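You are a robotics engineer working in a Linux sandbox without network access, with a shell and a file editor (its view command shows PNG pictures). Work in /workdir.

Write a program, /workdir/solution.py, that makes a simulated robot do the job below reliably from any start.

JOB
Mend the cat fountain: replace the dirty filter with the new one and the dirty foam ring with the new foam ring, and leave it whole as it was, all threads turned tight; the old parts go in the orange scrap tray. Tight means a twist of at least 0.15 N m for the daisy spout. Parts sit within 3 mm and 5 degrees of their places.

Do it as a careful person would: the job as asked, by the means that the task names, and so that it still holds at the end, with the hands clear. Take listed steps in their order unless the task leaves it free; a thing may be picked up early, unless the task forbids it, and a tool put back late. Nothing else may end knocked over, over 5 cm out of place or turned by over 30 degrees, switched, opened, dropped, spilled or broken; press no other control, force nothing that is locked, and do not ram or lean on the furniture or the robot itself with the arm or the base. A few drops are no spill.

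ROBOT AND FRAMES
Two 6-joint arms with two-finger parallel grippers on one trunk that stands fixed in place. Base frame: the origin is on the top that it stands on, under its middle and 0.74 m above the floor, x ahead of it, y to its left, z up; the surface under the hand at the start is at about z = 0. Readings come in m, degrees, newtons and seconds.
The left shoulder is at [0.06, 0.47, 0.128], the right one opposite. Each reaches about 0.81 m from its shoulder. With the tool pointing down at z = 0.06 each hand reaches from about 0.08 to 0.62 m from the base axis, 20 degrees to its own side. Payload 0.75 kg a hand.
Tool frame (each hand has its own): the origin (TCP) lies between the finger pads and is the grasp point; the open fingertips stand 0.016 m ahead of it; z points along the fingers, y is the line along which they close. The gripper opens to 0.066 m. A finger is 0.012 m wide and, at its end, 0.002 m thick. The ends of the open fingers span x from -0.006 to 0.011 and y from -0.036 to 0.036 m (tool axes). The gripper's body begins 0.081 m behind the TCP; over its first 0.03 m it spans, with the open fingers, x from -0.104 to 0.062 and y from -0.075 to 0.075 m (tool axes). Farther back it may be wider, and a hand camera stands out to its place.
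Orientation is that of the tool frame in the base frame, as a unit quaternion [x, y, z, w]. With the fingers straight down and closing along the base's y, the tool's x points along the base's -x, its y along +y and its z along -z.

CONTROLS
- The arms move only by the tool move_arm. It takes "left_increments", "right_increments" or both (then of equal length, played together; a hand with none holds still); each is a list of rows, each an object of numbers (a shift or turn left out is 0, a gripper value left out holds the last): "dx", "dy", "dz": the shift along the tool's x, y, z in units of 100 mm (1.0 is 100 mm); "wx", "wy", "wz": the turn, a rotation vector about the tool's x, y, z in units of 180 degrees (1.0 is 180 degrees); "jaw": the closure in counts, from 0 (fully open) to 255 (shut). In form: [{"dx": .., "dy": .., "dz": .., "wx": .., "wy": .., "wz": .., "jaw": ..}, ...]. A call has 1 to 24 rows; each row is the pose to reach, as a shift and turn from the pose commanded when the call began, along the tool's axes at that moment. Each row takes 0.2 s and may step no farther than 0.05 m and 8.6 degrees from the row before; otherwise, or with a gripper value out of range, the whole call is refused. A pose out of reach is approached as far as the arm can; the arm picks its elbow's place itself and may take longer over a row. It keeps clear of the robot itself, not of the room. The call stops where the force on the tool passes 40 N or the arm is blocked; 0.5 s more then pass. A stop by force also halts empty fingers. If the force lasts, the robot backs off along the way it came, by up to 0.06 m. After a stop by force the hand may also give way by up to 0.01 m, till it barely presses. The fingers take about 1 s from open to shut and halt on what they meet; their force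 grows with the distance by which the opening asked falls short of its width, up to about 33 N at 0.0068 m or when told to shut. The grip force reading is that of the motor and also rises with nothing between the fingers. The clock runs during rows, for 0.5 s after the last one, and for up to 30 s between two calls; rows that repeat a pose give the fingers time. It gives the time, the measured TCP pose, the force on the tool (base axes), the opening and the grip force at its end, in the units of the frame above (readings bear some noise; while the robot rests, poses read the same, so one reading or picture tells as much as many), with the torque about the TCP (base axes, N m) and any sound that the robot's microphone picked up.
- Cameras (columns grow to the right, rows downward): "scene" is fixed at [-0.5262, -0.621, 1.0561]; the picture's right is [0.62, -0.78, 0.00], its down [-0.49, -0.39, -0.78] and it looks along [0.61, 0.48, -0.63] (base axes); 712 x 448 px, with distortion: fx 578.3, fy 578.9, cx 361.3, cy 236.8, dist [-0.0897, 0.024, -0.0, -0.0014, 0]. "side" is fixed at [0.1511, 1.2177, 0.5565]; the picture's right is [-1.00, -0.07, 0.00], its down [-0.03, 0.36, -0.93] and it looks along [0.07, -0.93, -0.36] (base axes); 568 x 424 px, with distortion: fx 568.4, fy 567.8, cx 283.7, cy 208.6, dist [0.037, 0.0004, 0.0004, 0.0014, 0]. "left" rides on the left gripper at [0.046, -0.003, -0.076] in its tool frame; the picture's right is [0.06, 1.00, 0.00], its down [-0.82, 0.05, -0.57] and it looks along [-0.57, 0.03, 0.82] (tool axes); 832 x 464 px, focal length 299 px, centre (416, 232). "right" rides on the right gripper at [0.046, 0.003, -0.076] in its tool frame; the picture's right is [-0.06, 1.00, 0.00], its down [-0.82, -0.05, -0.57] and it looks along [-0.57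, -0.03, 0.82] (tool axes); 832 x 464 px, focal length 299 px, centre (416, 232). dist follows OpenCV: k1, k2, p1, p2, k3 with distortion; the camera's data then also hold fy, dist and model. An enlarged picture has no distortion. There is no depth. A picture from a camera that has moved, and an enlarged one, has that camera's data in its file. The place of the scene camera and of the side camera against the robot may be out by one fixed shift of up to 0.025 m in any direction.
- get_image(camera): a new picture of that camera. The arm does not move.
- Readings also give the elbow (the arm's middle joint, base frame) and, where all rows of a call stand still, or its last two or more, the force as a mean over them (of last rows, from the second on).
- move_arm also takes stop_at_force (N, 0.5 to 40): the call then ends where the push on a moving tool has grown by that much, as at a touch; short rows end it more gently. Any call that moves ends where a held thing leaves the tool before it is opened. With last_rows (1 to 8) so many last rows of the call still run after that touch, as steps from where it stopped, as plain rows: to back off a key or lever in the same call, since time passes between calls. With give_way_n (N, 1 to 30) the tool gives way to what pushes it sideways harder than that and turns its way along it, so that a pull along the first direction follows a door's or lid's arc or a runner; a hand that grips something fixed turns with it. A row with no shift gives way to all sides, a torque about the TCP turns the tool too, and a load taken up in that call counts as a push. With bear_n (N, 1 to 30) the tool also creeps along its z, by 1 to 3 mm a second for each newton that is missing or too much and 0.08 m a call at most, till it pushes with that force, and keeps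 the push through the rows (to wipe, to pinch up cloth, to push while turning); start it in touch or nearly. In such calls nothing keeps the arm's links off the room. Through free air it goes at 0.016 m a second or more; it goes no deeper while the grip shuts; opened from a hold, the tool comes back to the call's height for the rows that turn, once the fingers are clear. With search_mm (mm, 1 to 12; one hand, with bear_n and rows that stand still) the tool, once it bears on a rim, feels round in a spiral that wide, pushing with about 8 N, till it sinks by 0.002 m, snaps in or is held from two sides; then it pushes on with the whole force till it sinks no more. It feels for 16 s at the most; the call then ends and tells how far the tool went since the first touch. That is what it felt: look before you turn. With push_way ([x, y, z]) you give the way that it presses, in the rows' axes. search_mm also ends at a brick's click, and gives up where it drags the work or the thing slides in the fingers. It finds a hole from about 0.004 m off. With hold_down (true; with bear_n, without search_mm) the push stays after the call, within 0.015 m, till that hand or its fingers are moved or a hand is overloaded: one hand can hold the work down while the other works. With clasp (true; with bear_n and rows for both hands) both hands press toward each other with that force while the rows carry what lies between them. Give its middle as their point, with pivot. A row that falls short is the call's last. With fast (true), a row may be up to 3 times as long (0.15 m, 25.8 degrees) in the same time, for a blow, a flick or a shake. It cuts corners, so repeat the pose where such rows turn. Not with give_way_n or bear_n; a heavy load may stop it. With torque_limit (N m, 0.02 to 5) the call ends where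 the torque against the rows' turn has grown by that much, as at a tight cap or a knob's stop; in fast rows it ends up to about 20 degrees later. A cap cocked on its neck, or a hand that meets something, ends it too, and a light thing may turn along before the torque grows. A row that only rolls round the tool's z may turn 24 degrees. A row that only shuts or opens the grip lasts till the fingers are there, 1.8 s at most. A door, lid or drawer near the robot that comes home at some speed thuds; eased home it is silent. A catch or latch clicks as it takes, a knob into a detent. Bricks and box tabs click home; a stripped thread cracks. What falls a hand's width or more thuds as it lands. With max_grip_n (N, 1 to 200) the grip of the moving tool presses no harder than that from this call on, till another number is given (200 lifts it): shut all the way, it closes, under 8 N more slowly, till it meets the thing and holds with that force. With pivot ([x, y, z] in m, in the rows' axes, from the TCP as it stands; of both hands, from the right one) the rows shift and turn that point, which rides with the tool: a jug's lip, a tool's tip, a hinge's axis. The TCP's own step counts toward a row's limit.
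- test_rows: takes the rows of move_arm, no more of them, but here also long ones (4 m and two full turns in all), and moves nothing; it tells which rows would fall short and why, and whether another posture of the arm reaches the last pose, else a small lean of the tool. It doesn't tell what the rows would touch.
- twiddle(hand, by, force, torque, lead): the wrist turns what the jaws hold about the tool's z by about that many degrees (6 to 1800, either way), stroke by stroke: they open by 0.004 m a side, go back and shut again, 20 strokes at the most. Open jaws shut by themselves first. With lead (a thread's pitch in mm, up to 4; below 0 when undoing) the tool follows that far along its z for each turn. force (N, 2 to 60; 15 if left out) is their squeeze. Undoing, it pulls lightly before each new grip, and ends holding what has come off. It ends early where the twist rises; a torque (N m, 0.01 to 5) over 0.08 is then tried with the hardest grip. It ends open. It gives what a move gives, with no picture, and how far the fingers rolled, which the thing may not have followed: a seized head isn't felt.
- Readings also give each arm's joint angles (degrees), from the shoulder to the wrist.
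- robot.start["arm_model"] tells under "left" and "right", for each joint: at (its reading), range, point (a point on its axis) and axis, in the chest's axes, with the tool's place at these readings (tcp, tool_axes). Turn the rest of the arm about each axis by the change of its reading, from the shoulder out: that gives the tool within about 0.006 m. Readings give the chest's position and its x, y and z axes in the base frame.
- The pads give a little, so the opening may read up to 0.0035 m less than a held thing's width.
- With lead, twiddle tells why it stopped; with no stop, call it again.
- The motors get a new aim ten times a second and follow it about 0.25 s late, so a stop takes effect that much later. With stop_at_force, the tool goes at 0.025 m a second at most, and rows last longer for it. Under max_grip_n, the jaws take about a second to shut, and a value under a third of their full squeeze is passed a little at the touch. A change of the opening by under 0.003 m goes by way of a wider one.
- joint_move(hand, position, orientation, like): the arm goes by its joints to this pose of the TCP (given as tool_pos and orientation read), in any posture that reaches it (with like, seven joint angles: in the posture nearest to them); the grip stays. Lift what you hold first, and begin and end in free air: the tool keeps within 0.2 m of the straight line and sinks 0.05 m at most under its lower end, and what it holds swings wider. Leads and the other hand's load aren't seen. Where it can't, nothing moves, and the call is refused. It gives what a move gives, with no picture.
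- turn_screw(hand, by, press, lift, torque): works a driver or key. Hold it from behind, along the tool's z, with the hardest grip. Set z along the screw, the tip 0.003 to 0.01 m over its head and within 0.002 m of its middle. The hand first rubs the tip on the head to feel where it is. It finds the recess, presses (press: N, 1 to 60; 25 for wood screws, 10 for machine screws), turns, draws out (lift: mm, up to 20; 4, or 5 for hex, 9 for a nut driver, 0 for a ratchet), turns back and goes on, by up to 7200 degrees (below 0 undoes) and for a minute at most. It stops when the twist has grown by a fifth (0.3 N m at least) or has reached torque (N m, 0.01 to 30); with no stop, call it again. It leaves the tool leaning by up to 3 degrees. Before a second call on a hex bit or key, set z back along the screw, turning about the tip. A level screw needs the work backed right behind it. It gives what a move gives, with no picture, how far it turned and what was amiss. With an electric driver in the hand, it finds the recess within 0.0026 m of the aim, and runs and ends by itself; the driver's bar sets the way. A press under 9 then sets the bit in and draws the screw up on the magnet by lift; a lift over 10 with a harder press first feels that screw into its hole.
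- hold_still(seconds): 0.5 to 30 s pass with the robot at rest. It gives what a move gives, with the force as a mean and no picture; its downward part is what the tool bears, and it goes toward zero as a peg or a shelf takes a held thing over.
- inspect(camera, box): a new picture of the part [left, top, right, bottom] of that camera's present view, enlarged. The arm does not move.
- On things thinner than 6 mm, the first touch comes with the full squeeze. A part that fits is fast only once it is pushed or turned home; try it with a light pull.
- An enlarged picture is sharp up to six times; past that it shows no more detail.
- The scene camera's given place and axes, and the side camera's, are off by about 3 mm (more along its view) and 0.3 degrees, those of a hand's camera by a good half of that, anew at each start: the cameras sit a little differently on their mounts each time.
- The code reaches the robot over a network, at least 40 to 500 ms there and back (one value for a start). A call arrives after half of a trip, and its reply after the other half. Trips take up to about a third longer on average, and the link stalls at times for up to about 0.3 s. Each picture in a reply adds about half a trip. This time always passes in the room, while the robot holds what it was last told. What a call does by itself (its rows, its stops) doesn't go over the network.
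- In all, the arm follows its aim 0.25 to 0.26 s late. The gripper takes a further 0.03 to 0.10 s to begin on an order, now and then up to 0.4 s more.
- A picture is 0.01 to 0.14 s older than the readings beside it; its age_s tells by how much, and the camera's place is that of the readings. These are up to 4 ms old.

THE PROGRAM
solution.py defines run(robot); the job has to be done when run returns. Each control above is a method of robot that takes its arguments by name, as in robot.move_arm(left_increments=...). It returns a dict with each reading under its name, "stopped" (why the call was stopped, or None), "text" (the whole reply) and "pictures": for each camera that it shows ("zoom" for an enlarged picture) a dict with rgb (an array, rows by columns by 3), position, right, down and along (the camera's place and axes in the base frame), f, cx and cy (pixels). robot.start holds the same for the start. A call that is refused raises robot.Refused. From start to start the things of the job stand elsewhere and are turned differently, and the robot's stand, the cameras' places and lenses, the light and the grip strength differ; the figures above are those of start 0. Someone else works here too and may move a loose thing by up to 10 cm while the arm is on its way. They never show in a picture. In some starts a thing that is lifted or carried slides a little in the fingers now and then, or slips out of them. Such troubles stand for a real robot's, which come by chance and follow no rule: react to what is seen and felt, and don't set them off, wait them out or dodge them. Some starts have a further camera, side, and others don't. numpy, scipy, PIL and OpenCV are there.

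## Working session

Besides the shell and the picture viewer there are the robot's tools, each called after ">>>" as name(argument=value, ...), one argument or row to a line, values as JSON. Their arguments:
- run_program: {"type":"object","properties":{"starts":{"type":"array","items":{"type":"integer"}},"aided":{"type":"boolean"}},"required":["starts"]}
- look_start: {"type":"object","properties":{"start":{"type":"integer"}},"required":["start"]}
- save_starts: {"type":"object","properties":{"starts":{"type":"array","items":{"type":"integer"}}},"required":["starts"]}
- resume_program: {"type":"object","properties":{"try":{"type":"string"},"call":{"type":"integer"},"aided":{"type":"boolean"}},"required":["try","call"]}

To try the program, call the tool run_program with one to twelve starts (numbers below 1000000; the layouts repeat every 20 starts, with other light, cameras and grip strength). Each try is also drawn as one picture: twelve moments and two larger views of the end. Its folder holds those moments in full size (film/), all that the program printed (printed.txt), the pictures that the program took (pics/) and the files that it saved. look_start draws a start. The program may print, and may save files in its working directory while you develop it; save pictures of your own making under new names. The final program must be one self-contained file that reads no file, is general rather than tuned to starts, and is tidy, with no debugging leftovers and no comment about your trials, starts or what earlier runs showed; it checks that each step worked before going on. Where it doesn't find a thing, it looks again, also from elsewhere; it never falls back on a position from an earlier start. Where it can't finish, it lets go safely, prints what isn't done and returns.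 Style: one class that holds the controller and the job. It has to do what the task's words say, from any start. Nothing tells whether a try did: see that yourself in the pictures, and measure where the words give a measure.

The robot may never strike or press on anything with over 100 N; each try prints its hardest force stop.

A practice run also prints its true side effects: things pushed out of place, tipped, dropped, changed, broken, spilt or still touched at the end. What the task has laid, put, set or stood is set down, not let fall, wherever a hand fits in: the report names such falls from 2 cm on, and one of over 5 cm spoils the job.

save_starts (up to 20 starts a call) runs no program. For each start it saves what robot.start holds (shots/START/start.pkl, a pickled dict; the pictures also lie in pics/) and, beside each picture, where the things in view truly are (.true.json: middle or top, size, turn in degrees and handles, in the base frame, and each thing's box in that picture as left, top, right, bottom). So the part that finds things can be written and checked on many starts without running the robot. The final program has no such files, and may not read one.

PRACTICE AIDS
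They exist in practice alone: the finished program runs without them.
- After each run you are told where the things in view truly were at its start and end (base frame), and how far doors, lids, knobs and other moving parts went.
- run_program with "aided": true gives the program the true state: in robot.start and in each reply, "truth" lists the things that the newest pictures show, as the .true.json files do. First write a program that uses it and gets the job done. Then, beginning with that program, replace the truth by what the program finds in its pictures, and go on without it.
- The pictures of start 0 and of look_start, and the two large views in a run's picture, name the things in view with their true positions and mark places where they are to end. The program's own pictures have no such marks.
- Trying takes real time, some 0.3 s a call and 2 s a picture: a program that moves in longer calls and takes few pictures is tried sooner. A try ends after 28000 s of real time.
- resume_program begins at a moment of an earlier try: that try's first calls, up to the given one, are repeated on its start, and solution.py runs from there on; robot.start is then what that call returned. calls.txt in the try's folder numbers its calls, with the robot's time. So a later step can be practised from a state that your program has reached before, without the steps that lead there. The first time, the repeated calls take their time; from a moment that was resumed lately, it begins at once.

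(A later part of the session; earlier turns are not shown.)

```bash
cd /workdir; sed -n 521,930p solution.py
```

```text
        for stage in range(4):
            angles = np.round((self.angle_of(spokes(x).T) - x[5]) / DASH_STEP) * DASH_STEP
            if stage > 1:
                if np.mean(np.abs(misses(x, angles)).max(1) < tolerance) < 0.6:
                    return None
                pixels = spots
                angles = np.round((self.angle_of(spokes(x).T) - x[5]) / DASH_STEP) * DASH_STEP
                near = np.abs(misses(x, angles)).max(1) < 5 * tolerance
                pixels, angles = spots[near], angles[near]
            x = least_squares(lambda y: np.r_[misses(y, angles).ravel(), y[3:5]], x, loss="cauchy", f_scale=0.5, x_scale=0.01,
                              max_nfev=20).x
        good = np.abs(misses(x, angles)).max(1) < tolerance
        if good.sum() < fewest or abs(x[2]) > 0.05 or np.abs(x[3:5]).max() > 12 * DEG:
            return None
        axes = view.axes.T @ shifted(x).axes
        middle = self.on_level(view, self.project(shifted(x), foot + UP * DASH_Z), foot[2] + DASH_Z)[:2]
        return SimpleNamespace(view=view, pixels=pixels[good], angles=x[5] + angles[good], middle=middle,
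                               pose=(view.place + axes @ (foot - shifted(x).place), axes))

    def fit_arm(self, hand, sightings):
        """Set the joint offsets and the camera mount that explain all sightings.
        Gives the misfit and the dish's place and turn as this arm sees them."""
        arm, seat = self.arms[hand], self.parts[DISH].seat
        spread = np.r_[np.full(6, 2.5 * DEG), np.full(3, 0.002), np.full(3, 0.25 * DEG)]
        phase = sightings[0].angles[0]
        spokes = [seen.angles - seen.angles[0] + np.round((seen.angles[0] - phase) / DASH_STEP) * DASH_STEP for seen in sightings]

        def misfit(x):
            out = [x[:12] / spread]
            for seen, angles in zip(sightings, spokes):
                place, axes = self.camera_pose(hand, seen.view.q, x[:6], x[6:12])
                view = SimpleNamespace(place=place, axes=axes, f=seen.view.f, centre=seen.view.centre)
                error = self.project(view, self.dash_points(np.r_[x[12:14], seat], x[14] + angles)) - seen.pixels
                out += [(error - error.mean(0)).ravel() / 0.15, error.mean(0) / 0.25]
            return np.concatenate(out)

        fit = least_squares(misfit, np.r_[arm.offsets, arm.mount_error, sightings[-1].middle, phase], x_scale=0.01, method="lm")
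        arm.offsets, arm.mount_error = fit.x[:6], fit.x[6:12]
        return np.sqrt(np.mean(fit.fun ** 2)), fit.x[12:]

    def viewpoint(self, hand, target, side, back, z, pitch=0.0, roll=0.0):
        """A tool pose, back from target and turned by side from the arm's own line; None if it is not safe to take."""
        yaw = self.bearing(hand, target) + side
        place, tool = np.r_[target[:2] - back * self.heading(yaw), z], self.downward(yaw, pitch, roll)
        if np.linalg.norm(place[:2]) < 0.19 or np.linalg.norm(place[:2] - self.arms[hand].shoulder) < 0.15 or place[0] < 0.02:
            return None
        reachable = self.joints_for(hand, place, tool, spare=5 * DEG) is not None
        return (place, tool) if reachable and self.hand_fits(place, tool) else None

    def calibrate(self, hand, centre, views):
        """Look at the dish from many sides and fit the arm's errors to what is seen.
        Gives the dish's place and turn, or None."""
        sightings, misfit, dish = [], np.inf, None
        for side, back, z, pitch, roll in CALIBRATION_VIEWS:
            poses = (self.viewpoint(hand, centre, way * side * share * DEG, back + more, z - 0.02 * (share < 1 and z > 0.2),
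                                    (pitch * share - 120 * max(more - 0.06, 0)) * DEG, roll * DEG)
                     for way in (1, -1) for more in np.arange(0, 0.28, 0.03) for share in (1, 0.7, 0.45) if share > 0.9 - 6 * more)
            pose = next(filter(None, poses), None)
            if pose is None:
                continue
            self.swing(hand, *pose, step=0.03)
            self.call("hold_still", seconds=0.5)
            views.append(self.snapshot(hand))
            seen = self.find_dashes(views[-1], np.r_[centre, self.parts[DISH].seat])
            if seen and len(seen.pixels) > 8:
                sightings.append(seen)
                misfit, dish = self.fit_arm(hand, sightings)
                centre = dish[:2]
        if len(sightings) < 4 or misfit > 2.5:
            self.arms[hand].offsets, self.arms[hand].mount_error = np.zeros(6), np.zeros(6)
            return None
        self.balance_on_dish(hand, sightings)
        return dish

    def balance_on_dish(self, hand, sightings):
        """Take the camera's colour cast from the white dish."""
        colours = []
        for seen in sightings:
            dashes = seen.pixels
            colours.append(self.sample(seen.view.rgb.astype(np.float32), dashes + 0.18 * (dashes.mean(0) - dashes)))
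        colours = np.vstack(colours)
        white = np.median(colours[colours.sum(1) <= np.median(colours.sum(1))], 0)
        self.arms[hand].balance = (white[1] / white).astype(np.float32)

    def reconcile(self, dishes):
        """Neither arm can see its own first joint's error. Turn both until they agree on the dish; gives its place."""
        def seen(hand, turn):
            shoulder = self.arms[hand].shoulder
            return np.r_[shoulder + self.turn(UP * turn)[:2, :2] @ (dishes[hand][:2] - shoulder), dishes[hand][2] + turn]

        def misfit(turns):
            apart = seen("left", turns[0]) - seen("right", turns[1])
            apart[2] = (apart[2] + DASH_STEP / 2) % DASH_STEP - DASH_STEP / 2
            return np.r_[apart / [0.001, 0.001, 0.2 * DEG], turns / (1.5 * DEG)]

        fit = least_squares(misfit, np.zeros(2))
        turns = fit.x if fit.cost < 60 else np.zeros(2)
        for hand, turn in zip(HANDS, turns):
            self.arms[hand].offsets[0] += turn * self.arms[hand].axes[0, 2]
        return np.mean([seen(hand, turn)[:2] for hand, turn in zip(HANDS, turns)], 0)

    # ---------------------------------------------------------------- finding round parts by their edges

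    def new_part(self, profile, marks, face, flank=(0, 0, 0), fine=(), zone=(0, 99, -1), **facts):
        corners = np.array(profile, float)
        solid = cv2.fillPoly(np.zeros((400, 480), np.uint8), [np.round((corners + [0, 50]) * 2).astype(np.int32)], 1)
        depth, away = (cv2.distanceTransform(mask, cv2.DIST_L2, 5) for mask in (solid, 1 - solid))
        sides = np.roll(corners, -1, 0) - corners
        normals = sides[:, ::-1] * [1, -1]
        edges = [(corner, normals[i - 1], normals[i]) for i, corner in enumerate(corners)
                 if zone[0] < corner[0] < zone[1] and corner[1] > zone[2] and tuple(corner) not in marks
                 and sides[i - 1] @ normals[i] > 0]
        edges += [(np.array(mark), UP[1:], -UP[1:]) for mark in marks]
        points, faces, ranges = [], [], []
        for (radius, height), *beside in edges:
            count = int(np.clip(2.5 * radius, 20, 120))
            outward = self.heading(np.arange(count) * 2 * np.pi / count).T
            points.append(np.c_[radius * outward, np.full(count, height)] / 1000)
            faces.append([np.c_[r * outward, np.full(count, z)] for r, z in beside])
            ranges += [0.14 if (radius, height) in fine else np.inf] * count
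        spokes = self.heading(np.arange(19) / 3).T
        patch = np.array([np.r_[r * spoke, face[2]] for r in np.linspace(*face[:2], 3) for spoke in spokes])
        belt = np.array([np.r_[flank[0] * spoke, z] for z in np.linspace(*flank[1:], 3) for spoke in spokes])
        facts = {"slant": 5 * DEG, "bore": 0.0, "topples": (), "flank_colour": facts["colour"], "least_likeness": 0.15, **facts}
        return SimpleNamespace(**facts, field=(away - depth) / 2000, points=np.vstack(points), faces=np.hstack(faces),
                               ranges=np.array(ranges), patch=patch / 1000, belt=belt / 1000, face=np.array(face) / 1000,
                               corners=corners / 1000, radius=corners[:, 0].max() / 1000, height=corners[:, 1].max() / 1000)

    @staticmethod
    def toppled(pose):
        return pose[1][2, 2] < np.cos(MOST_LEAN)

    def resting(self, name, spot, axes):
        """The pose in which a part with these axes touches down with its middle over this spot."""
        part, axis = self.parts[name], axes[:, 2]
        lowest = (part.corners @ [-np.linalg.norm(axis[:2]), axis[2]]).min()
        return spot - np.r_[axis[:2] * part.height / 2, lowest], axes

    def distance(self, name, pose, points):
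        """How far points are from a part's surface; below zero inside it."""
        local = (points - pose[0]) @ pose[1]
        field = self.parts[name].field
        row, column = (local[..., 2] + 0.05) * 2000 + 0.5, np.hypot(local[..., 0], local[..., 1]) * 2000 + 0.5
        return field[np.clip(row, 0, field.shape[0] - 1).astype(int), np.minimum(column, field.shape[1] - 1).astype(int)]

    @staticmethod
    def finger_points(gap, side):
        return np.array([(x, side * (gap / 2 + y), z) for z, *xs, thick in FINGER for x in xs for y in (0, thick)])

    def prepare(self, view):
        """The view with a white-balanced image, its edges and a mask of what the fingers leave in sight."""
        view = SimpleNamespace(**vars(view))
        view.image = view.rgb.astype(np.float32) * self.arms[view.hand].balance
        view.soft = cv2.GaussianBlur(np.sqrt(view.image + 10), (0, 0), 0.7)
        slope = cv2.Sobel(view.soft, -1, 1, 0, scale=0.25) + 1j * cv2.Sobel(view.soft, -1, 0, 1, scale=0.25)
        grain = (slope ** 2).sum(2)
        grain /= np.abs(grain) + 0.25
        hidden = np.zeros(view.rgb.shape[:2], np.uint8)
        for side in (-1, 1):
            pixels = self.project(view, view.tcp + self.finger_points(view.gap, side) @ view.tool.T)
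            cv2.fillConvexPoly(hidden, cv2.convexHull(np.clip(pixels, -4000, 4000).astype(np.int32)), 1)
        hidden[[0, -1]] = hidden[:, [0, -1]] = 1
        view.clear = (1 - cv2.dilate(hidden, np.ones((9, 9)))).astype(np.float32)
        view.grain = cv2.GaussianBlur(np.dstack([grain.real, grain.imag]) * view.clear[..., None], (0, 0), 1.0)
        return view

    @staticmethod
    def sample(image, pixels):
        flat = np.asarray(pixels, np.float32).reshape(len(pixels), -1, 2)
        values = cv2.remap(image, flat[..., 0], flat[..., 1], cv2.INTER_LINEAR)
        return values.reshape(pixels.shape[:-1] + image.shape[2:])

    def in_sight(self, view, points, solids):
        """Which points are hidden neither by the fingers nor by these (name, pose) solids."""
        seen = self.sample(view.clear, self.project(view, points)) > 0.5
        rays = view.place - points
        along = points[:, None] + (rays / np.linalg.norm(rays, axis=1)[:, None])[:, None] * np.arange(0.002, 0.11, 0.0025)[:, None]
        for name, pose in solids:
            seen &= self.distance(name, pose, along).min(1) > -0.0006
        return seen

    def contour(self, view, name, pose, others):
        """The points of a part that show as edges in a view, in the part's own axes."""
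        part, (place, axes) = self.parts[name], pose
        facing = (part.faces * ((view.place - place) @ axes - part.points)).sum(2) > 0
        points = part.points[(facing[0] != facing[1]) & (part.ranges > np.linalg.norm(view.place - place))]
        return points[self.in_sight(view, place + points @ axes.T, [(name, pose), *others])] if len(points) else points

    def drawn(self, view, pose, points):
        """The pixels of contour points, and the contour's normals there."""
        pixels, ahead = (self.project(view, pose[0] + (points + k * np.cross(UP, points)) @ pose[1].T) for k in (0, 0.01))
        return pixels, (ahead - pixels)[:, ::-1] * [1, -1] / np.linalg.norm(ahead - pixels, axis=1)[:, None]

    def snap(self, view, name, pose, reach, others):
        """Shift a pose sideways, by up to reach, to where most edges run along its contour. Gives their share and the pose."""
        points = self.contour(view, name, pose, others)
        if len(points) < 20:
            return 0.0, pose
        pixels, normals = self.drawn(view, pose, points)
        middle = pose[0] + pose[1][:, 2] * self.parts[name].face[2]
        span = int(min(reach * view.f / np.linalg.norm(middle - view.place), 60)) + 1
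        grain = cv2.copyMakeBorder(view.grain, *[span] * 4, cv2.BORDER_CONSTANT)
        votes = sum(grain[row:row + 2 * span + 1, column:column + 2 * span + 1] @ np.float32([x * x - y * y, 2 * x * y])
                    for (column, row), (x, y) in zip(np.round(pixels).astype(int), normals)) / len(points)
        shift = np.array(np.unravel_index(votes.argmax(), votes.shape))[::-1] - span
        return votes.max(), (pose[0] + self.on_level(view, self.project(view, middle) + shift, middle[2]) - middle, pose[1])

    def edge_offsets(self, view, pixels, normals, window):
        """For each pixel, how far along its normal the likeliest edge lies, and how strong that is."""
        steps = np.arange(-np.ceil(2.5 * window) - 1, np.ceil(2.5 * window) + 1.5, 0.5)
        across = normals[:, ::-1] * [1, -1]
        strips = np.stack([self.sample(view.soft, pixels[:, None] + k * across[:, None] + steps[:, None] * normals[:, None])
                           for k in (-1.5, 0, 1.5)])
        line = strips.mean(0)
        strength = np.linalg.norm(line[:, 2:] - line[:, :-2], axis=2)
        askew = np.linalg.norm(strips[2] - strips[0], axis=2)[:, 1:-1] / 3
        before, here, after = strength[:, :-2], strength[:, 1:-1], strength[:, 2:]
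        offsets = steps[2:-2] + 0.25 * (after - before) / np.maximum(2 * here - before - after, 1e-6)
        quality = np.where((here >= before) & (here > after), np.maximum(here - 1.5 * askew[:, 1:-1], 0), 0)
        best = (np.sqrt(quality) * np.exp(-0.5 * (steps[2:-2] / window) ** 2)).argmax(1)
        rows = np.arange(len(pixels))
        return np.clip(offsets[rows, best], steps[0], steps[-1]), quality[rows, best]

    def fit_part(self, views, name, pose, spread, others, windows):
        """Lay a part's contour on the edges in the views. spread: how far its middle may be from the given pose along
        the base's axes, and how far its axis may lean. Gives the pose, the share of the contour found and its length."""
        middle = UP * self.parts[name].face[2]
        spread = np.r_[spread[:3], spread[3], spread[3]]
        x, support, count = np.zeros(5), 0.0, 0

        def posed(x):
            axes = pose[1] @ self.turn([x[3], x[4], 0])
            return pose[0] + x[:3] + (pose[1] - axes) @ middle, axes

        def pixels_at(x, view, points):
            place, axes = posed(x)
            return self.project(view, place + points @ axes.T)

        for window in windows:
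            rows, offsets, strengths = [], [], []
            for view in views:
                points = self.contour(view, name, posed(x), others)
                if not len(points):
                    continue
                pixels, normals = self.drawn(view, posed(x), points)
                offset, strength = self.edge_offsets(view, pixels, normals, window)
                rows.append(np.stack([((pixels_at(x + d, view, points) - pixels) * normals).sum(1) / 1e-5
                                      for d in np.eye(5) * 1e-5], 1))
                offsets.append(offset)
                strengths.append(strength)
            if sum(map(len, rows)) < 12:
                return SimpleNamespace(pose=pose, support=0.0, count=0)
            rows, offsets, strengths = np.vstack(rows), np.concatenate(offsets), np.concatenate(strengths)
            step = np.zeros(5)
            for _ in range(5):
                weights = strengths / (strengths + 0.4) / (1 + ((offsets - rows @ step) / (0.5 * window)) ** 2) / 2
                step = np.linalg.solve(rows.T @ (rows * weights[:, None]) + np.diag(spread ** -2.0),
                                       rows.T @ (weights * offsets) - x / spread ** 2)
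            x = x + step
            support = np.mean(np.exp(-0.5 * (offsets - rows @ step) ** 2) * np.minimum(strengths / 0.3, 1))
            count = len(rows)
        return SimpleNamespace(pose=posed(x), support=support, count=count)

    @staticmethod
    def chroma(colours):
        """Red and blue against green, as logarithms: the same in light and shade."""
        logs = np.log(colours + 12)
        return logs[..., [0, 2]] - logs[..., 1:2]

    def likeness(self, own, colours):
        """From 0 to 1, how much colours look like this one."""
        miss = self.chroma(colours) - own
        size = np.linalg.norm(own)
        along = miss @ own / max(size, 1e-6)
        return np.exp(-0.5 * (((miss ** 2).sum(-1) - along ** 2) / (0.06 + 0.13 * size) ** 2 + (along / (0.06 + 0.3 * size)) ** 2))

    def likeness_at(self, view, name, pose, others):
        """How much the face of a part that lay at this pose, or its flank if it has toppled, has the right colour."""
        part, likeness = self.parts[name], 0.0
        for points, colour in [(part.patch, part.colour), (part.belt, part.flank_colour)][:1 + self.toppled(pose)]:
            points = pose[0] + points @ pose[1].T
            pixels = self.project(view, points[self.in_sight(view, points, [(name, pose), *others])])
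            if len(pixels) > 5:
                likeness = max(likeness, self.likeness(colour, np.median(self.sample(view.image, pixels), 0)))
        return likeness

    def solids(self, *leave_out):
        return [(name, pose) for name, pose in self.poses.items() if name not in leave_out]

    def best_fit(self, views, name, guesses, reach):
        """The best proof of a part in the views near any of the (pose, spread) guesses, or None."""
        others = self.solids(name)
        snapped = [(*self.snap(views[-1], name, pose, reach, others), spread) for pose, spread in guesses]
        fits = []
        for _, pose, spread in sorted(snapped, key=lambda s: -s[0])[:5]:
            fit = self.fit_part(views, name, pose, spread, others, WINDOWS)
            fit.likeness = max(self.likeness_at(view, name, fit.pose, others) for view in views)
            if fit.support > 0.5 and fit.count >= 25 and fit.likeness > self.parts[name].least_likeness:
                fits.append(fit)
        return max(fits, key=lambda fit: fit.support, default=None)

    def flatten(self, view, image, centre, reach, z, cell):
        """An image laid on the level z round centre, and the points of its cells."""
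        steps = np.arange(-reach, reach + cell / 2, cell)
        points = np.stack(np.broadcast_arrays(centre[0] + steps[:, None], centre[1] + steps, z), -1)
        return self.sample(image, self.project(view, points)), points

    def colour_spots(self, view, name, colour, centre, reach, count=4):
        """Pixels of the patches round centre that have this colour and about a part's size."""
        part, cell = self.parts[name], 0.002
        colours, points = self.flatten(view, view.image, centre, reach + 0.05, part.face[2], cell)
        clear = self.sample(view.clear, self.project(view, points))
        alike = (self.likeness(colour, colours) * clear * np.minimum(colours.max(2) / 50, 1)).astype(np.float32)
        size = part.face[1] / cell
        votes = cv2.GaussianBlur(alike, (0, 0), 0.5 * size) - 1.2 * cv2.GaussianBlur(alike, (0, 0), 1.5 * size)
        peaks = (votes == cv2.dilate(votes, np.ones((11, 11)))) & (votes > 0.04)
        peaks &= np.linalg.norm(points[..., :2] - centre[:2], axis=2) < reach
        return self.project(view, points[peaks][np.argsort(-votes[peaks])[:count]])

    def ways_to_lie(self, view, name, pixel, flat):
        """The (pose, spread) guesses for a part whose face shows at this pixel."""
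        face, guesses = UP * self.parts[name].face[2], []
        for foot in (0.0, 0.004, 0.011, 0.02, 0.03, 0.04, 0.05, 0.062):
            middle = self.on_level(view, pixel, foot + face[2])
            outward = (middle - self.poses[BOWL][0]) * [1, 1, 0]
            if foot < 0.005 and np.linalg.norm(outward) > 0.08:
                guesses.append(((middle - face, np.eye(3)), [0.005, 0.005, 0.001, DEG]))
            if not flat and (0.03 if foot > 0.01 else 0.07) < np.linalg.norm(outward) < 0.115:
                for lean in (-15 * DEG, 0, 15 * DEG):
                    axes = self.turn(np.cross(UP, outward) * lean / np.linalg.norm(outward))
                    guesses.append(((middle - axes @ face, axes), [0.005, 0.005, 0.006, 8 * DEG]))
        return guesses

    def ways_to_topple(self, view, name, pixel):
        """The (pose, spread) guesses for a toppled part whose flank shows at this pixel."""
        part, guesses = self.parts[name], []
        for lean in part.topples:
            for yaw in np.arange(0, 360, 360 if lean > 170 else 15) * DEG:
                foot, axes = self.resting(name, np.zeros(3), self.turn(UP * yaw) @ self.turn([0, lean * DEG, 0]))
                flank = axes @ part.belt.mean(0)
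                middle = self.on_level(view, pixel, foot[2] + flank[2])
                if np.linalg.norm((middle - self.poses[BOWL][0])[:2]) < 0.09:
                    middle = self.on_level(view, pixel, middle[2] + 0.008)
                guesses.append(((middle - flank, axes), [0.006, 0.006, 0.002, 8 * DEG]))
        return guesses

    def has_room(self, name, pose):
        """Whether a part could lie so, without being inside another or under something else."""
        part = self.parts[name]
        points = pose[0] + np.vstack([part.patch - UP * depth for depth in (0.003, 0.008)]) @ pose[1].T
        return (np.linalg.norm((pose[0] - self.poses[BOWL][0])[:2]) > part.radius
                and not self.blocked(points * [1, 1, 0] + UP * 0.08)
                and all(np.mean(self.distance(other, place, points) < 0.001) < (0.4 if other == BOWL else 0.12)
                        for other, place in self.solids(name)))

    def spot_part(self, views, name, centre, reach, flat=False, toppled=False):
        """Find a loose part in the views, within reach of centre."""
        part, view = self.parts[name], views[-1]
        guesses = [self.ways_to_topple(view, name, pixel) if toppled else self.ways_to_lie(view, name, pixel, flat)
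                   for pixel in self.colour_spots(view, name, part.flank_colour if toppled else part.colour, centre, reach)]
        fits = [self.best_fit(views, name, ways, 0.016) for ways in guesses]
        fits = [fit for fit in fits if fit and fit.support > 0.65 and fit.count >= 40 and self.has_room(name, fit.pose)]
        return max(fits, key=lambda fit: fit.support * fit.likeness ** 0.2, default=None)
    # ---------------------------------------------------------------- the table and what stands on it

    def look_round(self, hand, radius=0.22, sides=(-20, 15, 48, 78), pitch=0.0):
        """Pictures from above everything, from the hand's own side to the middle of the table."""
        shoulder = self.arms[hand].shoulder
        for side in sides:
            yaw = -np.sign(shoulder[1]) * side * DEG
            place = np.r_[shoulder + (radius + 0.001 * abs(side)) * self.heading(yaw), 0.3]
            self.swing(hand, place, self.downward(yaw, (pitch - 0.25 * abs(side)) * DEG))
            yield self.snapshot(hand)

    def look_all_over(self):
        """Views of the whole table, as far as the hands reach."""
        for radius, pitch in ((0.2, 30), (0.24, 0)):
            for hand in self.by_nearness(self.poses[BOWL][0]):
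                self.use(hand)
                self.rise(hand)
                yield from self.look_round(hand, radius, (90, 55, 20, -20), pitch)

    def find_fountain(self, views):
        """The fountain's rough place. The pictures taken are added to views."""
        for radius, sides in ((0.22, (78, 48, 15, -20)), (0.3, (-5, 30, 62, 90)), (0.16, (100, 70, 40, 10))):
            fresh = []
            for hand in HANDS:
                self.use(hand)
                fresh += self.look_round(hand, radius, sides)
            views.extend(fresh)
            sightings = list(filter(None, (self.find_dashes(view, UP * self.parts[DISH].seat) for view in fresh)))
            if sightings:
                return max(sightings, key=lambda seen: len(seen.pixels)).middle
        raise Trouble("the fountain is nowhere to be seen")

    def survey(self):
        """Find the fountain, calibrate both arms on it, then map the table."""
        for hand in HANDS[::-1]:
            self.park(hand)
        for _ in range(3):
            views, dishes = [], {}
            centre = self.find_fountain(views)
            for hand in self.by_nearness(centre)[::-1]:
                self.use(hand)
                dishes[hand] = self.calibrate(hand, centre, views)
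            if all(dish is not None for dish in dishes.values()):
                break
        else:
            raise Trouble("the arms cannot be calibrated")
        self.put_bowl(self.reconcile(dishes))
```

```bash
cd /workdir; sed -n 931,1370p solution.py
```

```text
        self.main = self.by_nearness(self.poses[BOWL][0])[0]
        views = [self.place_view(view) for view in views]
        self.see_tray(views)
        self.map_room(views)
        for name in (NEW_FILTER, NEW_FOAM):
            self.spot_in_any(views, name)

    @staticmethod
    def map_points():
        return MAP_CORNER + np.moveaxis(np.indices(MAP_SHAPE), 0, -1) * MAP_CELL

    def bare_table(self, view, wood):
        """Mask of the pixels that show bare wood."""
        tint, size = self.chroma(view.image), np.linalg.norm(wood)
        along, across = tint @ wood / size ** 2, np.abs(tint @ (wood[::-1] * [1, -1])) / size
        bare = (along > 0.4) & (along < 2.4) & (across < 0.05 + 0.15 * along * size) & (view.image[..., 0] > 45)
        return cv2.morphologyEx(bare.astype(np.float32), cv2.MORPH_OPEN, np.ones((3, 3))) * view.clear

    def map_room(self, views):
        """Space is free where bare wood was seen through it, and above such space. Keeps the distance to the rest."""
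        points, votes = self.map_points(), np.zeros(MAP_SHAPE)
        for hand in HANDS:
            own = [view for view in views if view.hand == hand]
            wood = np.median(np.vstack([self.chroma(view.rgb[:150:8, ::8] * self.arms[hand].balance).reshape(-1, 2)
                                        for view in own if view.place[2] > 0.33]), 0)
            for view in map(self.prepare, own):
                rays = points - view.place
                steep = -rays[..., 2] > 0.35 * np.linalg.norm(rays, axis=-1)
                votes += self.sample(self.bare_table(view, wood), self.project(view, points)) * steep
        free = np.maximum.accumulate(votes > 0.9 + 0.9 * (points[..., 2] > 0), axis=2)
        free |= np.linalg.norm((points - self.poses[BOWL][0])[..., :2], axis=-1) < 0.115
        if self.tray is not None:
            free |= (np.abs((points - self.tray[0]) @ self.tray[1])[..., :2] < TRAY_HALF + 0.025).all(-1)
        free[..., -2:] |= (np.linalg.norm(points[..., :2], axis=-1) > 0.06)[..., -2:]
        self.room = distance_transform_edt(free, sampling=MAP_CELL)

    def room_at(self, points):
        """How far points are from the things that are known only from the map."""
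        cells = np.moveaxis((np.asarray(points) - MAP_CORNER) / MAP_CELL, -1, 0)
        return map_coordinates(self.room, cells.reshape(3, -1), order=1, mode="nearest").reshape(cells.shape[1:]) - 0.005

    def blocked(self, points):
        """Whether any of these points lies inside something tall on the map, other than the robot itself."""
        return self.room is not None and (self.room_at(points[(points[:, 0] > 0.25) & (points[:, 2] > 0.07)]) < -0.002).any()

    def hand_fits(self, place, tool):
        return not self.blocked(place + self.hand_points(OPEN) @ tool.T)

    def see_tray(self, views):
        """Find the orange tray in the views; keeps its place and turn. Gives whether it was found."""
        cell, orange = 0.004, None
        middle, reach = (np.array([0.25, 0.0]), 0.6) if self.tray is None else (self.tray[0], 0.3)
        for view in map(self.prepare, views):
            colours, points = self.flatten(view, view.image, middle, reach, TRAY_RIM * 0.7, cell)
            weight = self.sample(view.clear, self.project(view, points))
            weight *= ((view.place[2] / np.linalg.norm(points - view.place, axis=2)) ** 4) * (self.in_front(view, points))
            red = self.chroma(colours)[..., 0] > 0.5
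            orange = np.dstack([weight * red, weight]) + (0 if orange is None else orange)
        if orange is None:
            return False
        proof = ((2 * orange[..., 0] - orange[..., 1]) / (orange[..., 1] + 0.01)).astype(np.float32)
        steps = np.stack(np.meshgrid(*[np.arange(-32, 33) * cell] * 2, indexing="ij"), -1)
        best = (0.22, None)
        for yaw in np.arange(0, 180, 4) * DEG:
            outside = (np.abs(steps @ self.turn(UP * yaw)[:2, :2]) - TRAY_HALF).max(2)
            shape = np.where(outside < 0.02, np.clip(-outside / cell, -1, 1), 0) * (outside > -0.025)
            shape = (shape / np.abs(shape).sum()).astype(np.float32)
            votes = 2 * cv2.filter2D(proof, -1, shape) - cv2.filter2D(np.abs(proof), -1, np.abs(shape))
            votes *= cv2.filter2D(np.maximum(proof, 0), -1, np.maximum(shape, 0)) > 0.14
            if self.tray is not None and abs(self.heading(yaw) @ self.tray[1][:2, 0]) > np.cos(5 * DEG):
                votes *= 1 + 0.1 * np.exp(-0.5 * (np.linalg.norm((points - middle)[..., :2], axis=2) / 0.008) ** 2)
            if votes.max() > best[0]:
                place = points[np.unravel_index(votes.argmax(), votes.shape)]
                best = (votes.max(), (np.r_[place[:2], TRAY_FLOOR], self.turn(UP * yaw)))
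        self.tray = best[1] or self.tray
        return best[1] is not None

    def in_front(self, view, points):
        """Which of these points of the table are not hidden by the fountain or by what the hand holds."""
        arm, seen = self.arms[view.hand], np.ones(points.shape[:-1], bool)
        for name, (place, _) in self.solids():
            part, place = self.parts[name], view.tcp + view.tool @ arm.in_hand[0] if name == arm.holds else place
            for z in (place[2], place[2] + part.height * 0.7):
                rays = points - view.place
                crossing = view.place + rays * np.clip((z - view.place[2]) / rays[..., 2:], 0, 1)
                seen &= np.linalg.norm((crossing - place)[..., :2], axis=-1) > part.radius + 0.003
        return seen

    def spot_in_any(self, views, name):
        """Note where a loose part lies, if the views agree on a place. Gives whether they do."""
        fits = [self.spot_part([view], name, view.place, 0.35, flat=True) for view in map(self.prepare, views[::2])]
        fits = [fit for fit in fits if fit]
        places = np.array([fit.pose[0] for fit in fits]).reshape(-1, 3)
        near = np.linalg.norm(places[:, None] - places, axis=2) < 0.012
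        weights = np.array([fit.support ** 3 * fit.count for fit in fits])
        if fits and near[(near @ weights).argmax()].sum() >= 2:
            self.poses[name] = fits[(near[(near @ weights).argmax()] * weights).argmax()].pose
        return name in self.poses

    # ---------------------------------------------------------------- planning

    @staticmethod
    def hand_points(opening):
        """Points all over the fingers and the body of the hand, in tool axes."""
        points = []
        for z in np.arange(TIP, -0.076, -0.004):
            low, high, thick = (np.interp(-z, -FINGER[:, 0], FINGER[:, k]) for k in (1, 2, 3))
            points += [(x, side * (opening / 2 + y), z) for side in (-1, 1) for x in np.linspace(low, high, 4)
                       for y in (0, thick / 2, thick)]
        for low, high in HAND_BOXES:
            points += list(np.stack(np.meshgrid(*np.linspace(low, high, 6).T), -1).reshape(-1, 3))
        return np.array(points)

    def tray_distance(self, points):
        """How far points are from the tray's walls."""
        local = (points - self.tray[0]) @ self.tray[1]
        across = np.abs((np.abs(local[..., :2]) - TRAY_HALF + 0.004).max(-1)) - 0.004
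        return np.hypot(np.maximum(across, 0), np.maximum(points[..., 2] - TRAY_RIM, 0)) + np.minimum(across, 0)

    def crowding(self, name, points, place, tool):
        """The cost of bringing the hand down to this pose round a part: it grows as other things come near."""
        behind, points = points[:, 2] < -0.02, place + points @ tool.T
        over_table = points[behind, 2].min()
        points = np.vstack([points, points[::3] + UP * 0.015, points[::3] + UP * 0.03])
        gaps = [self.distance(other, pose, points).min() for other, pose in self.solids(name, *self.stack * (name in self.stack))]
        gaps.append(over_table)
        if self.tray is not None:
            gaps.append(self.tray_distance(points).min())
        unknown = self.room_at(points[points[:, 2] > 0.06]).min()
        return (np.maximum(0, 1 - np.array(gaps) / 0.012) ** 2).sum() * 8 + max(0, 1 - unknown / 0.04) ** 2 * 3

    def reaches(self, hand, place, tool):
        """Whether the hand gets to this pose from above, clear of the room and, with a little to spare, of the robot itself."""
        arm, to_body = self.arms[hand], self.to_body(hand, place)
        near = np.linalg.norm(to_body) < 0.23
        closer = place + near * np.r_[0.008 * self.heading(self.angle_of(to_body)), -0.005]
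        stops = [self.joints_for(hand, at, tool) for foot in (closer, place) for at in (self.overhead(hand, foot), foot)]
        if any(q is None for q in stops) or not all(self.hand_fits(at, tool) for at in (place, self.overhead(hand, place))):
            return False
        path = [*np.linspace(arm.command, stops[0], 9)[1:], stops[1]]
        return not near or "fall short" not in self.call("test_rows", **self.rows(hand, path))["text"]

    def easiest(self, hand, name, opening, choices):
        """Of the (place, tool, cost) choices, the index of the reachable one that leaves the hand most room."""
        points, best = self.hand_points(opening), (np.inf, None)
        wrist = -WRIST_END * self.arms[hand].clockwise * (name == SPOUT and name not in self.stack)
        costs = [cost + self.crowding(name, points, place, tool) for place, tool, cost in choices]
        for i in np.argsort(costs):
            place, tool, _ = choices[i]
            if costs[i] >= best[0]:
                break
            q = self.joints_for(hand, place, tool, spare=6 * DEG)
            cost = np.inf if q is None else costs[i] + 0.3 * ((q[5] - wrist) / np.pi) ** 2
            if cost < best[0] and self.reaches(hand, place, tool):
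                best = (cost, i)
        if best[1] is None:
            raise Trouble(f"the {hand} hand cannot reach for the {name}")
        return best[1]

    def overhead(self, hand, place):
        """The point over this place at which the hand, and what it holds, pass above the fountain."""
        arm = self.arms[hand]
        top = max((pose[0][2] + self.parts[name].height for name, pose in self.solids(arm.holds)), default=0.2)
        hang = TIP if arm.holds is None else max(arm.in_hand[0][2], 0.055 * np.sin(self.slant(hand)))
        return np.r_[place[:2], max(top + 0.016 + hang, 0.135, place[2])]

    def lean_for(self, hand, place):
        """The least outward lean of the tool with which the hand reaches this place; None if none does."""
        for lean in (0, -10, -20):
            tool = self.downward(self.bearing(hand, place), lean * DEG)
            if self.joints_for(hand, np.r_[place[:2], 0.14], tool, spare=12 * DEG) is not None:
                return lean * DEG
        return None

    def choose_spot(self, name, hands):
        """A clear spot on the table for a part, that these hands reach. It is kept free of other parts from now on."""
        radius, purpose = self.parts[name].radius, name if len(hands) == 1 else "handing over"
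        points = self.map_points()[..., 0, :].reshape(-1, 3)
        points = points[(np.abs(points[:, 0] - 0.25) < 0.175) & (np.abs(points[:, 1]) < 0.52 - radius / 2)]
        taken = [(pose[0], self.parts[other].radius + 0.01 * (other == BOWL)) for other, pose in self.solids(name)]
        taken += [spot for other, spot in self.spots.items() if other != purpose]
        gaps = np.min([self.room_at(points)] + [np.linalg.norm((points - place)[:, :2], axis=1) - size for place, size in taken], 0)
        if self.tray is not None:
            gaps = np.minimum(gaps, (np.abs((points - self.tray[0]) @ self.tray[1])[:, :2] - TRAY_HALF).max(1))
        reaches = np.array([np.linalg.norm(points[:, :2] - self.arms[hand].shoulder, axis=1) for hand in hands])
        merit = np.minimum(gaps - radius, 0.04) + 2 * np.minimum(gaps - radius - 0.012, 0)
        merit += 0.5 * np.minimum(self.room_at(points + UP * 0.12) - 0.12, 0)
        merit -= 0.03 * np.abs(np.linalg.norm(points - self.poses[BOWL][0], axis=1) - 0.26 * (name == SPOUT))
        merit -= (0.25 * np.maximum(reaches - 0.52, 0) + 0.5 * np.maximum(0.24 - reaches, 0)).sum(0)
        leaning = len(hands) > 1
        for i in np.argsort(-merit):
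            if gaps[i] > radius and reaches[:, i].max() < (0.66 if leaning else 0.53):
                if all(self.lean_for(hand, points[i]) is not None for hand in hands):
                    self.spots[purpose] = (points[i], radius)
                    return points[i]
        raise Trouble(f"the table has no room for the {name}")

    def route(self, hand, place, tool):
        """Motor angles for a level move, straight or in an arc, whichever keeps farther from things."""
        arm, points, routes = self.arms[hand], self.hand_points(self.gap(hand))[::7], []
        if arm.holds:
            points = np.vstack([points, arm.in_hand[0] + self.parts[arm.holds].points[::7] @ arm.in_hand[1].T])
        for path in (self.line(hand, place, tool, 0.03), self.sweep(hand, place, tool, 0.03)):
            poses = [self.chain(hand, q + arm.offsets)[:2] for q in path]
            room = np.array([min(self.room_at(at + points @ axes.T).min(), np.linalg.norm(at[:2] - arm.shoulder) - 0.15)
                             for at, axes in poses])
            routes.append((np.mean(np.maximum(0, 0.06 - room) ** 2), len(routes), path))
        return min(routes)[2]

    def rise(self, hand):
        """Go straight up to where the hand passes above the fountain."""
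        place, tool = self.pose(hand)
        clear = self.overhead(hand, place)
        while clear[2] > place[2] + 0.004 and self.joints_for(hand, clear, tool, self.joints(hand), spare=0) is None:
            clear[2] -= 0.004
        if clear[2] > place[2] + 0.004:
            self.move(hand, clear, tool, step=0.02)

    def travel(self, hand, place, tool, within=None):
        """Go over everything to the point above a place; within asks for that precision there."""
        self.use(hand)
        self.rise(hand)
        place = self.overhead(hand, place)
        path = self.route(hand, place, tool)
        if within:
            self.settle(hand, place, tool, within, path)
        else:
            self.drive(hand, path)

    def park(self, hand):
        """Draw the hand up and back to its own side."""
        arm = self.arms[hand]
        if BOWL in self.poses:
            self.rise(hand)
        place, bearing = self.pose(hand)[0], self.bearing(hand, self.pose(hand)[0])
        if np.linalg.norm(place[:2] - arm.shoulder) > 0.36 and self.room is None:
            nearer = np.r_[arm.shoulder + 0.3 * self.heading(bearing), max(place[2], 0.25)]
            self.move(hand, nearer, self.downward(bearing), step=0.04)
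        self.swing(hand, np.r_[arm.shoulder + [0.22, 0], 0.28], self.downward(0))
        arm.parked = True

    def use(self, hand):
        """Get the other hand out of this one's way."""
        for other, arm in self.arms.items():
            if other != hand and not arm.parked:
                self.park(other)
        self.arms[hand].parked = False

    def put_bowl(self, centre):
        """Note the bowl's place, and with it that of all that sits on its riser."""
        self.poses[BOWL] = (np.r_[centre[:2], 0], np.eye(3))
        for name in self.stack:
            axes = self.aligned(self.poses[name][1], UP) if name in self.poses else np.eye(3)
            self.poses[name] = (np.r_[centre[:2], self.parts[name].seat], axes)


    # ---------------------------------------------------------------- keeping track of the parts

    def note(self, name, pose):
        """Keep a part's measured pose. Its turn about its own axis does not show, and stays as it was."""
        self.poses[name] = (pose[0], self.aligned(self.poses.get(name, pose)[1], pose[1][:, 2]))

    def by_the_bowl(self, name):
        return np.linalg.norm((self.poses[name][0] - self.poses[BOWL][0])[:2]) < 0.108

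    def find_rim(self, view, reach):
        """The open bowl in a view, within reach of its last place, or None.
        The rim's inner edge can pass for the outer one, so the fit is also begun a rim's width to all sides."""
        steps, (place, axes) = np.arange(-reach, reach + 0.001, 0.04), self.poses[BOWL]
        spread, others = [0.004, 0.004, 0.0005, 0.2 * DEG], self.solids(BOWL)
        snapped = [self.snap(view, BOWL, (place + [x, y, 0], axes), 0.025, others) for x in steps for y in steps]
        for _ in range(2):
            snapped = [self.snap(view, BOWL, pose, 0.006, others) for _, pose in sorted(snapped, key=lambda s: -s[0])[:5]]
        starts = [place] + [pose[0] for _, pose in snapped]
        for _ in range(3):
            fits = [self.fit_part([view], BOWL, (start * [1, 1, 0], axes), spread, others, WINDOWS[2:]) for start in starts]
            best = max(fits, key=lambda fit: fit.support * (fit.count >= 20))
            starts = [best.pose[0]] + [best.pose[0] + np.r_[0.004 * self.heading(turn * DEG), 0] for turn in range(0, 360, 45)]
        return best if best.support > 0.6 and best.count >= 20 else None

    def see_bowl(self, view, reach=0.0):
        """Measure the fountain's place, by the dish while that is on, else by the bowl's rim. Gives whether it was seen."""
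        if DISH in self.stack:
            found = self.find_dashes(view, self.poses[DISH][0])
            if found and self.lean_of(found.pose) > 2 * DEG:
                self.note(DISH, found.pose)
            elif found:
                self.put_bowl(found.middle)
        else:
            found = self.find_rim(view, reach)
            if found:
                self.put_bowl(found.pose[0])
        return found is not None

    def see(self, views, name, centre, reach=0.0):
        """Measure a part where it is thought to be or, failing that, within reach of centre. Gives whether it was seen."""
        if name == BOWL or name in self.stack:
            return self.see_bowl(views[-1]) or (reach > 0 and self.see_bowl(views[-1], reach))
        if name == DISH:
            found = self.find_dashes(views[-1], self.poses[DISH][0] * [1, 1, 0])
            if found:
                self.note(name, (np.r_[found.middle, 0], np.eye(3)))
            return found is not None
        found = None
        if name in self.poses:
            askew = self.by_the_bowl(name) or self.toppled(self.poses[name])
            spread = [0.004, 0.004, 0.005, 6 * DEG] if askew else [0.004, 0.004, 0.0015, DEG]
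            found = self.best_fit(views, name, [(self.poses[name], spread)], 0.015)
        if reach and (found is None or found.support < 0.75):
            fits = filter(None, (found, self.spot_part(views, name, centre, reach)))
            found = max(fits, key=lambda fit: fit.support, default=None)
        if found:
            self.note(name, found.pose)
        return found is not None

    def see_held(self, hand):
        """Check that the hand still holds its part, and measure how that sits in the fingers. Gives the view."""
        arm, view = self.arms[hand], self.look(hand)
        name, (place, axes) = arm.holds, self.poses[arm.holds]
        self.check_grip(hand)
        if name == DISH:
            found = self.find_dashes(view, place)
        else:
            spread = [0.002, 0.002, 0.002, (0.3 if name == SPOUT and self.slant(hand) < 3 * DEG else 4) * DEG]
            found = self.best_fit([view], name, [((place + view.tool[:, 2] * shift, axes), spread)
                                                 for shift in (0, -0.003, 0.003, -0.006, 0.006)], 0.008)
        if found:
            self.note(name, found.pose)
            arm.in_hand = self.compose(self.inverse((view.tcp, view.tool)), self.poses[name])
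        return view

    def slant(self, hand):
        """How far the hand must lean for its part to be upright."""
        return np.arccos(np.clip(-self.arms[hand].in_hand[1][2, 2], -1, 1))

    def holds_well(self, hand):
        return self.slant(hand) < self.parts[self.arms[hand].holds].slant + 2 * DEG

    def circle(self, centre):
        """Views of a place from above and from several sides."""
        hand = self.by_nearness(centre)[0]
        self.use(hand)
        for side, back in ((0, 0.05), (60, 0.08), (-60, 0.08), (0, 0.16), (120, 0.06), (-120, 0.06)):
            poses = (self.viewpoint(hand, centre, side * DEG, back + more, 0.19, (8 - 200 * more) * DEG)
                     for more in (0, 0.06, 0.12))
            pose = next((pose for pose in poses if pose and self.reaches(hand, *pose)), None)
            if pose:
                self.travel(hand, *pose)
                yield self.look(hand)

    def see_in_pairs(self, views, name, centre, toppled=False):
        """Find a part near centre that is half hidden, or has toppled, in two views at once. Gives whether it was seen."""
        pairs = zip(np.roll(views, 1), views) if self.parts[name].topples else ()
        fits = [self.spot_part(pair, name, centre, 0.16, toppled=toppled) for pair in pairs]
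        if any(fits):
            self.poses[name] = max(filter(None, fits), key=lambda fit: fit.support).pose
        return any(fits)

    def search(self, name):
        """Look for a part where it was last, then in the bowl, then all over the table.
        A toppled part is more easily mistaken, so it is sought only where no upright one is seen anywhere."""
        circles, overview = [], []
        for centre in [self.poses[known][0] for known in dict.fromkeys((name, BOWL)) if known in self.poses]:
            views = []
            circles.append((views, centre))
            for view in self.circle(centre):
                views.append(view)
                if self.see([view], name, centre, 0.16):
                    return
            if self.see_in_pairs(views, name, centre):
                return
        for view in self.look_all_over():
            overview.append(view)
            if self.see([self.prepare(view)], name, view.place, 0.4):
                return
        if any(self.see_in_pairs(views, name, centre, toppled=True) for views, centre in circles):
            return
        for view in map(self.prepare, overview if self.parts[name].topples else ()):
            found = self.spot_part([view], name, view.place, 0.4, toppled=True)
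            if found and found.support > 0.72:
                self.poses[name] = found.pose
                return
        raise Trouble(f"the {name} is nowhere to be seen")

    def tray_views(self, hand):
        """Views of the tray from either side, past what the hand holds."""
        for side in (0.09, -0.09):
            aim = self.tray[0][:2] + side * self.heading(self.bearing(hand, self.tray[0]) + np.pi / 2)
            poses = (self.viewpoint(hand, aim, 0, back, z, pitch * DEG)
                     for back, z, pitch in ((0.05, 0.26, 0), (0.0, 0.26, 12), (0.09, 0.23, -10), (0.14, 0.2, -20)))
            pose = next(filter(None, poses), None)
            if pose:
                self.travel(hand, *pose)
                yield self.look(hand)

    def find_tray(self, hand):
        """Look at the tray until two measures agree; where it is not seen, look all over the table."""
        for _ in range(4):
            before = self.tray
            if before is None or not self.see_tray(list(self.tray_views(hand))):
                self.tray = None
                if not self.see_tray(self.look_all_over()):
                    break
            elif np.linalg.norm(self.tray[0] - before[0]) < 0.02:
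                return
        raise Trouble("the scrap tray is nowhere to be seen")

    # ---------------------------------------------------------------- taking and setting down

    def opening_for(self, name):
        return min(OPEN, self.parts[name].width + 0.012)

    def caught(self, name):
        """Whether a ring is pinched on the bowl's wall."""
        foot = self.poses[name][0] - self.poses[BOWL][0]
        return (name in RINGS and not self.on_edge(name) and abs(np.linalg.norm(foot[:2]) - 0.09) < 0.011
                and foot[2] < self.parts[BOWL].face[2] - 0.004)

    def on_edge(self, name):
        return name in RINGS and self.toppled(self.poses[name])

    def grasp_pose(self, name, tool):
        part, (foot, axes) = self.parts[name], self.poses[name]
        if self.on_edge(name):
            return foot + axes[:, 2] * part.height / 2 - tool[:, 2] * (part.radius - 0.003), tool
        pads = foot + axes[:, 2] * (part.grip - PAD + 0.004 * abs(tool[:, 0] @ axes[:, 2]) - 0.005 * self.caught(name))
        return pads - tool @ [0.002 * (name in RINGS), 0, PAD], tool

    def upright_grasps(self, hand, name, lean):
        """Tool axes for taking a part across its width, and their costs. On a ring the hand leans against its axis by lean
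        at least; on the other parts it leans only where nothing else will do."""
        ring, caught, (foot, axes) = name in RINGS, self.caught(name), self.poses[name]
        steepest = 50 if ring else 0 if name in self.stack else 30
        pitches = np.arange(-steepest, steepest + 1, 10) * DEG
        tilt = self.aligned(np.eye(3), axes[:, 2] if self.lean_of(self.poses[name]) > 3 * DEG else UP)
        outward = self.bearing(hand, foot)
        if name not in self.stack and self.by_the_bowl(name):
            outward = self.angle_of(foot - self.poses[BOWL][0])
        for yaw in outward + np.arange(0, 360, 90 if caught else 15) * DEG:
            for pitch in pitches[np.abs(pitches) >= -lean * ring - DEG]:
```

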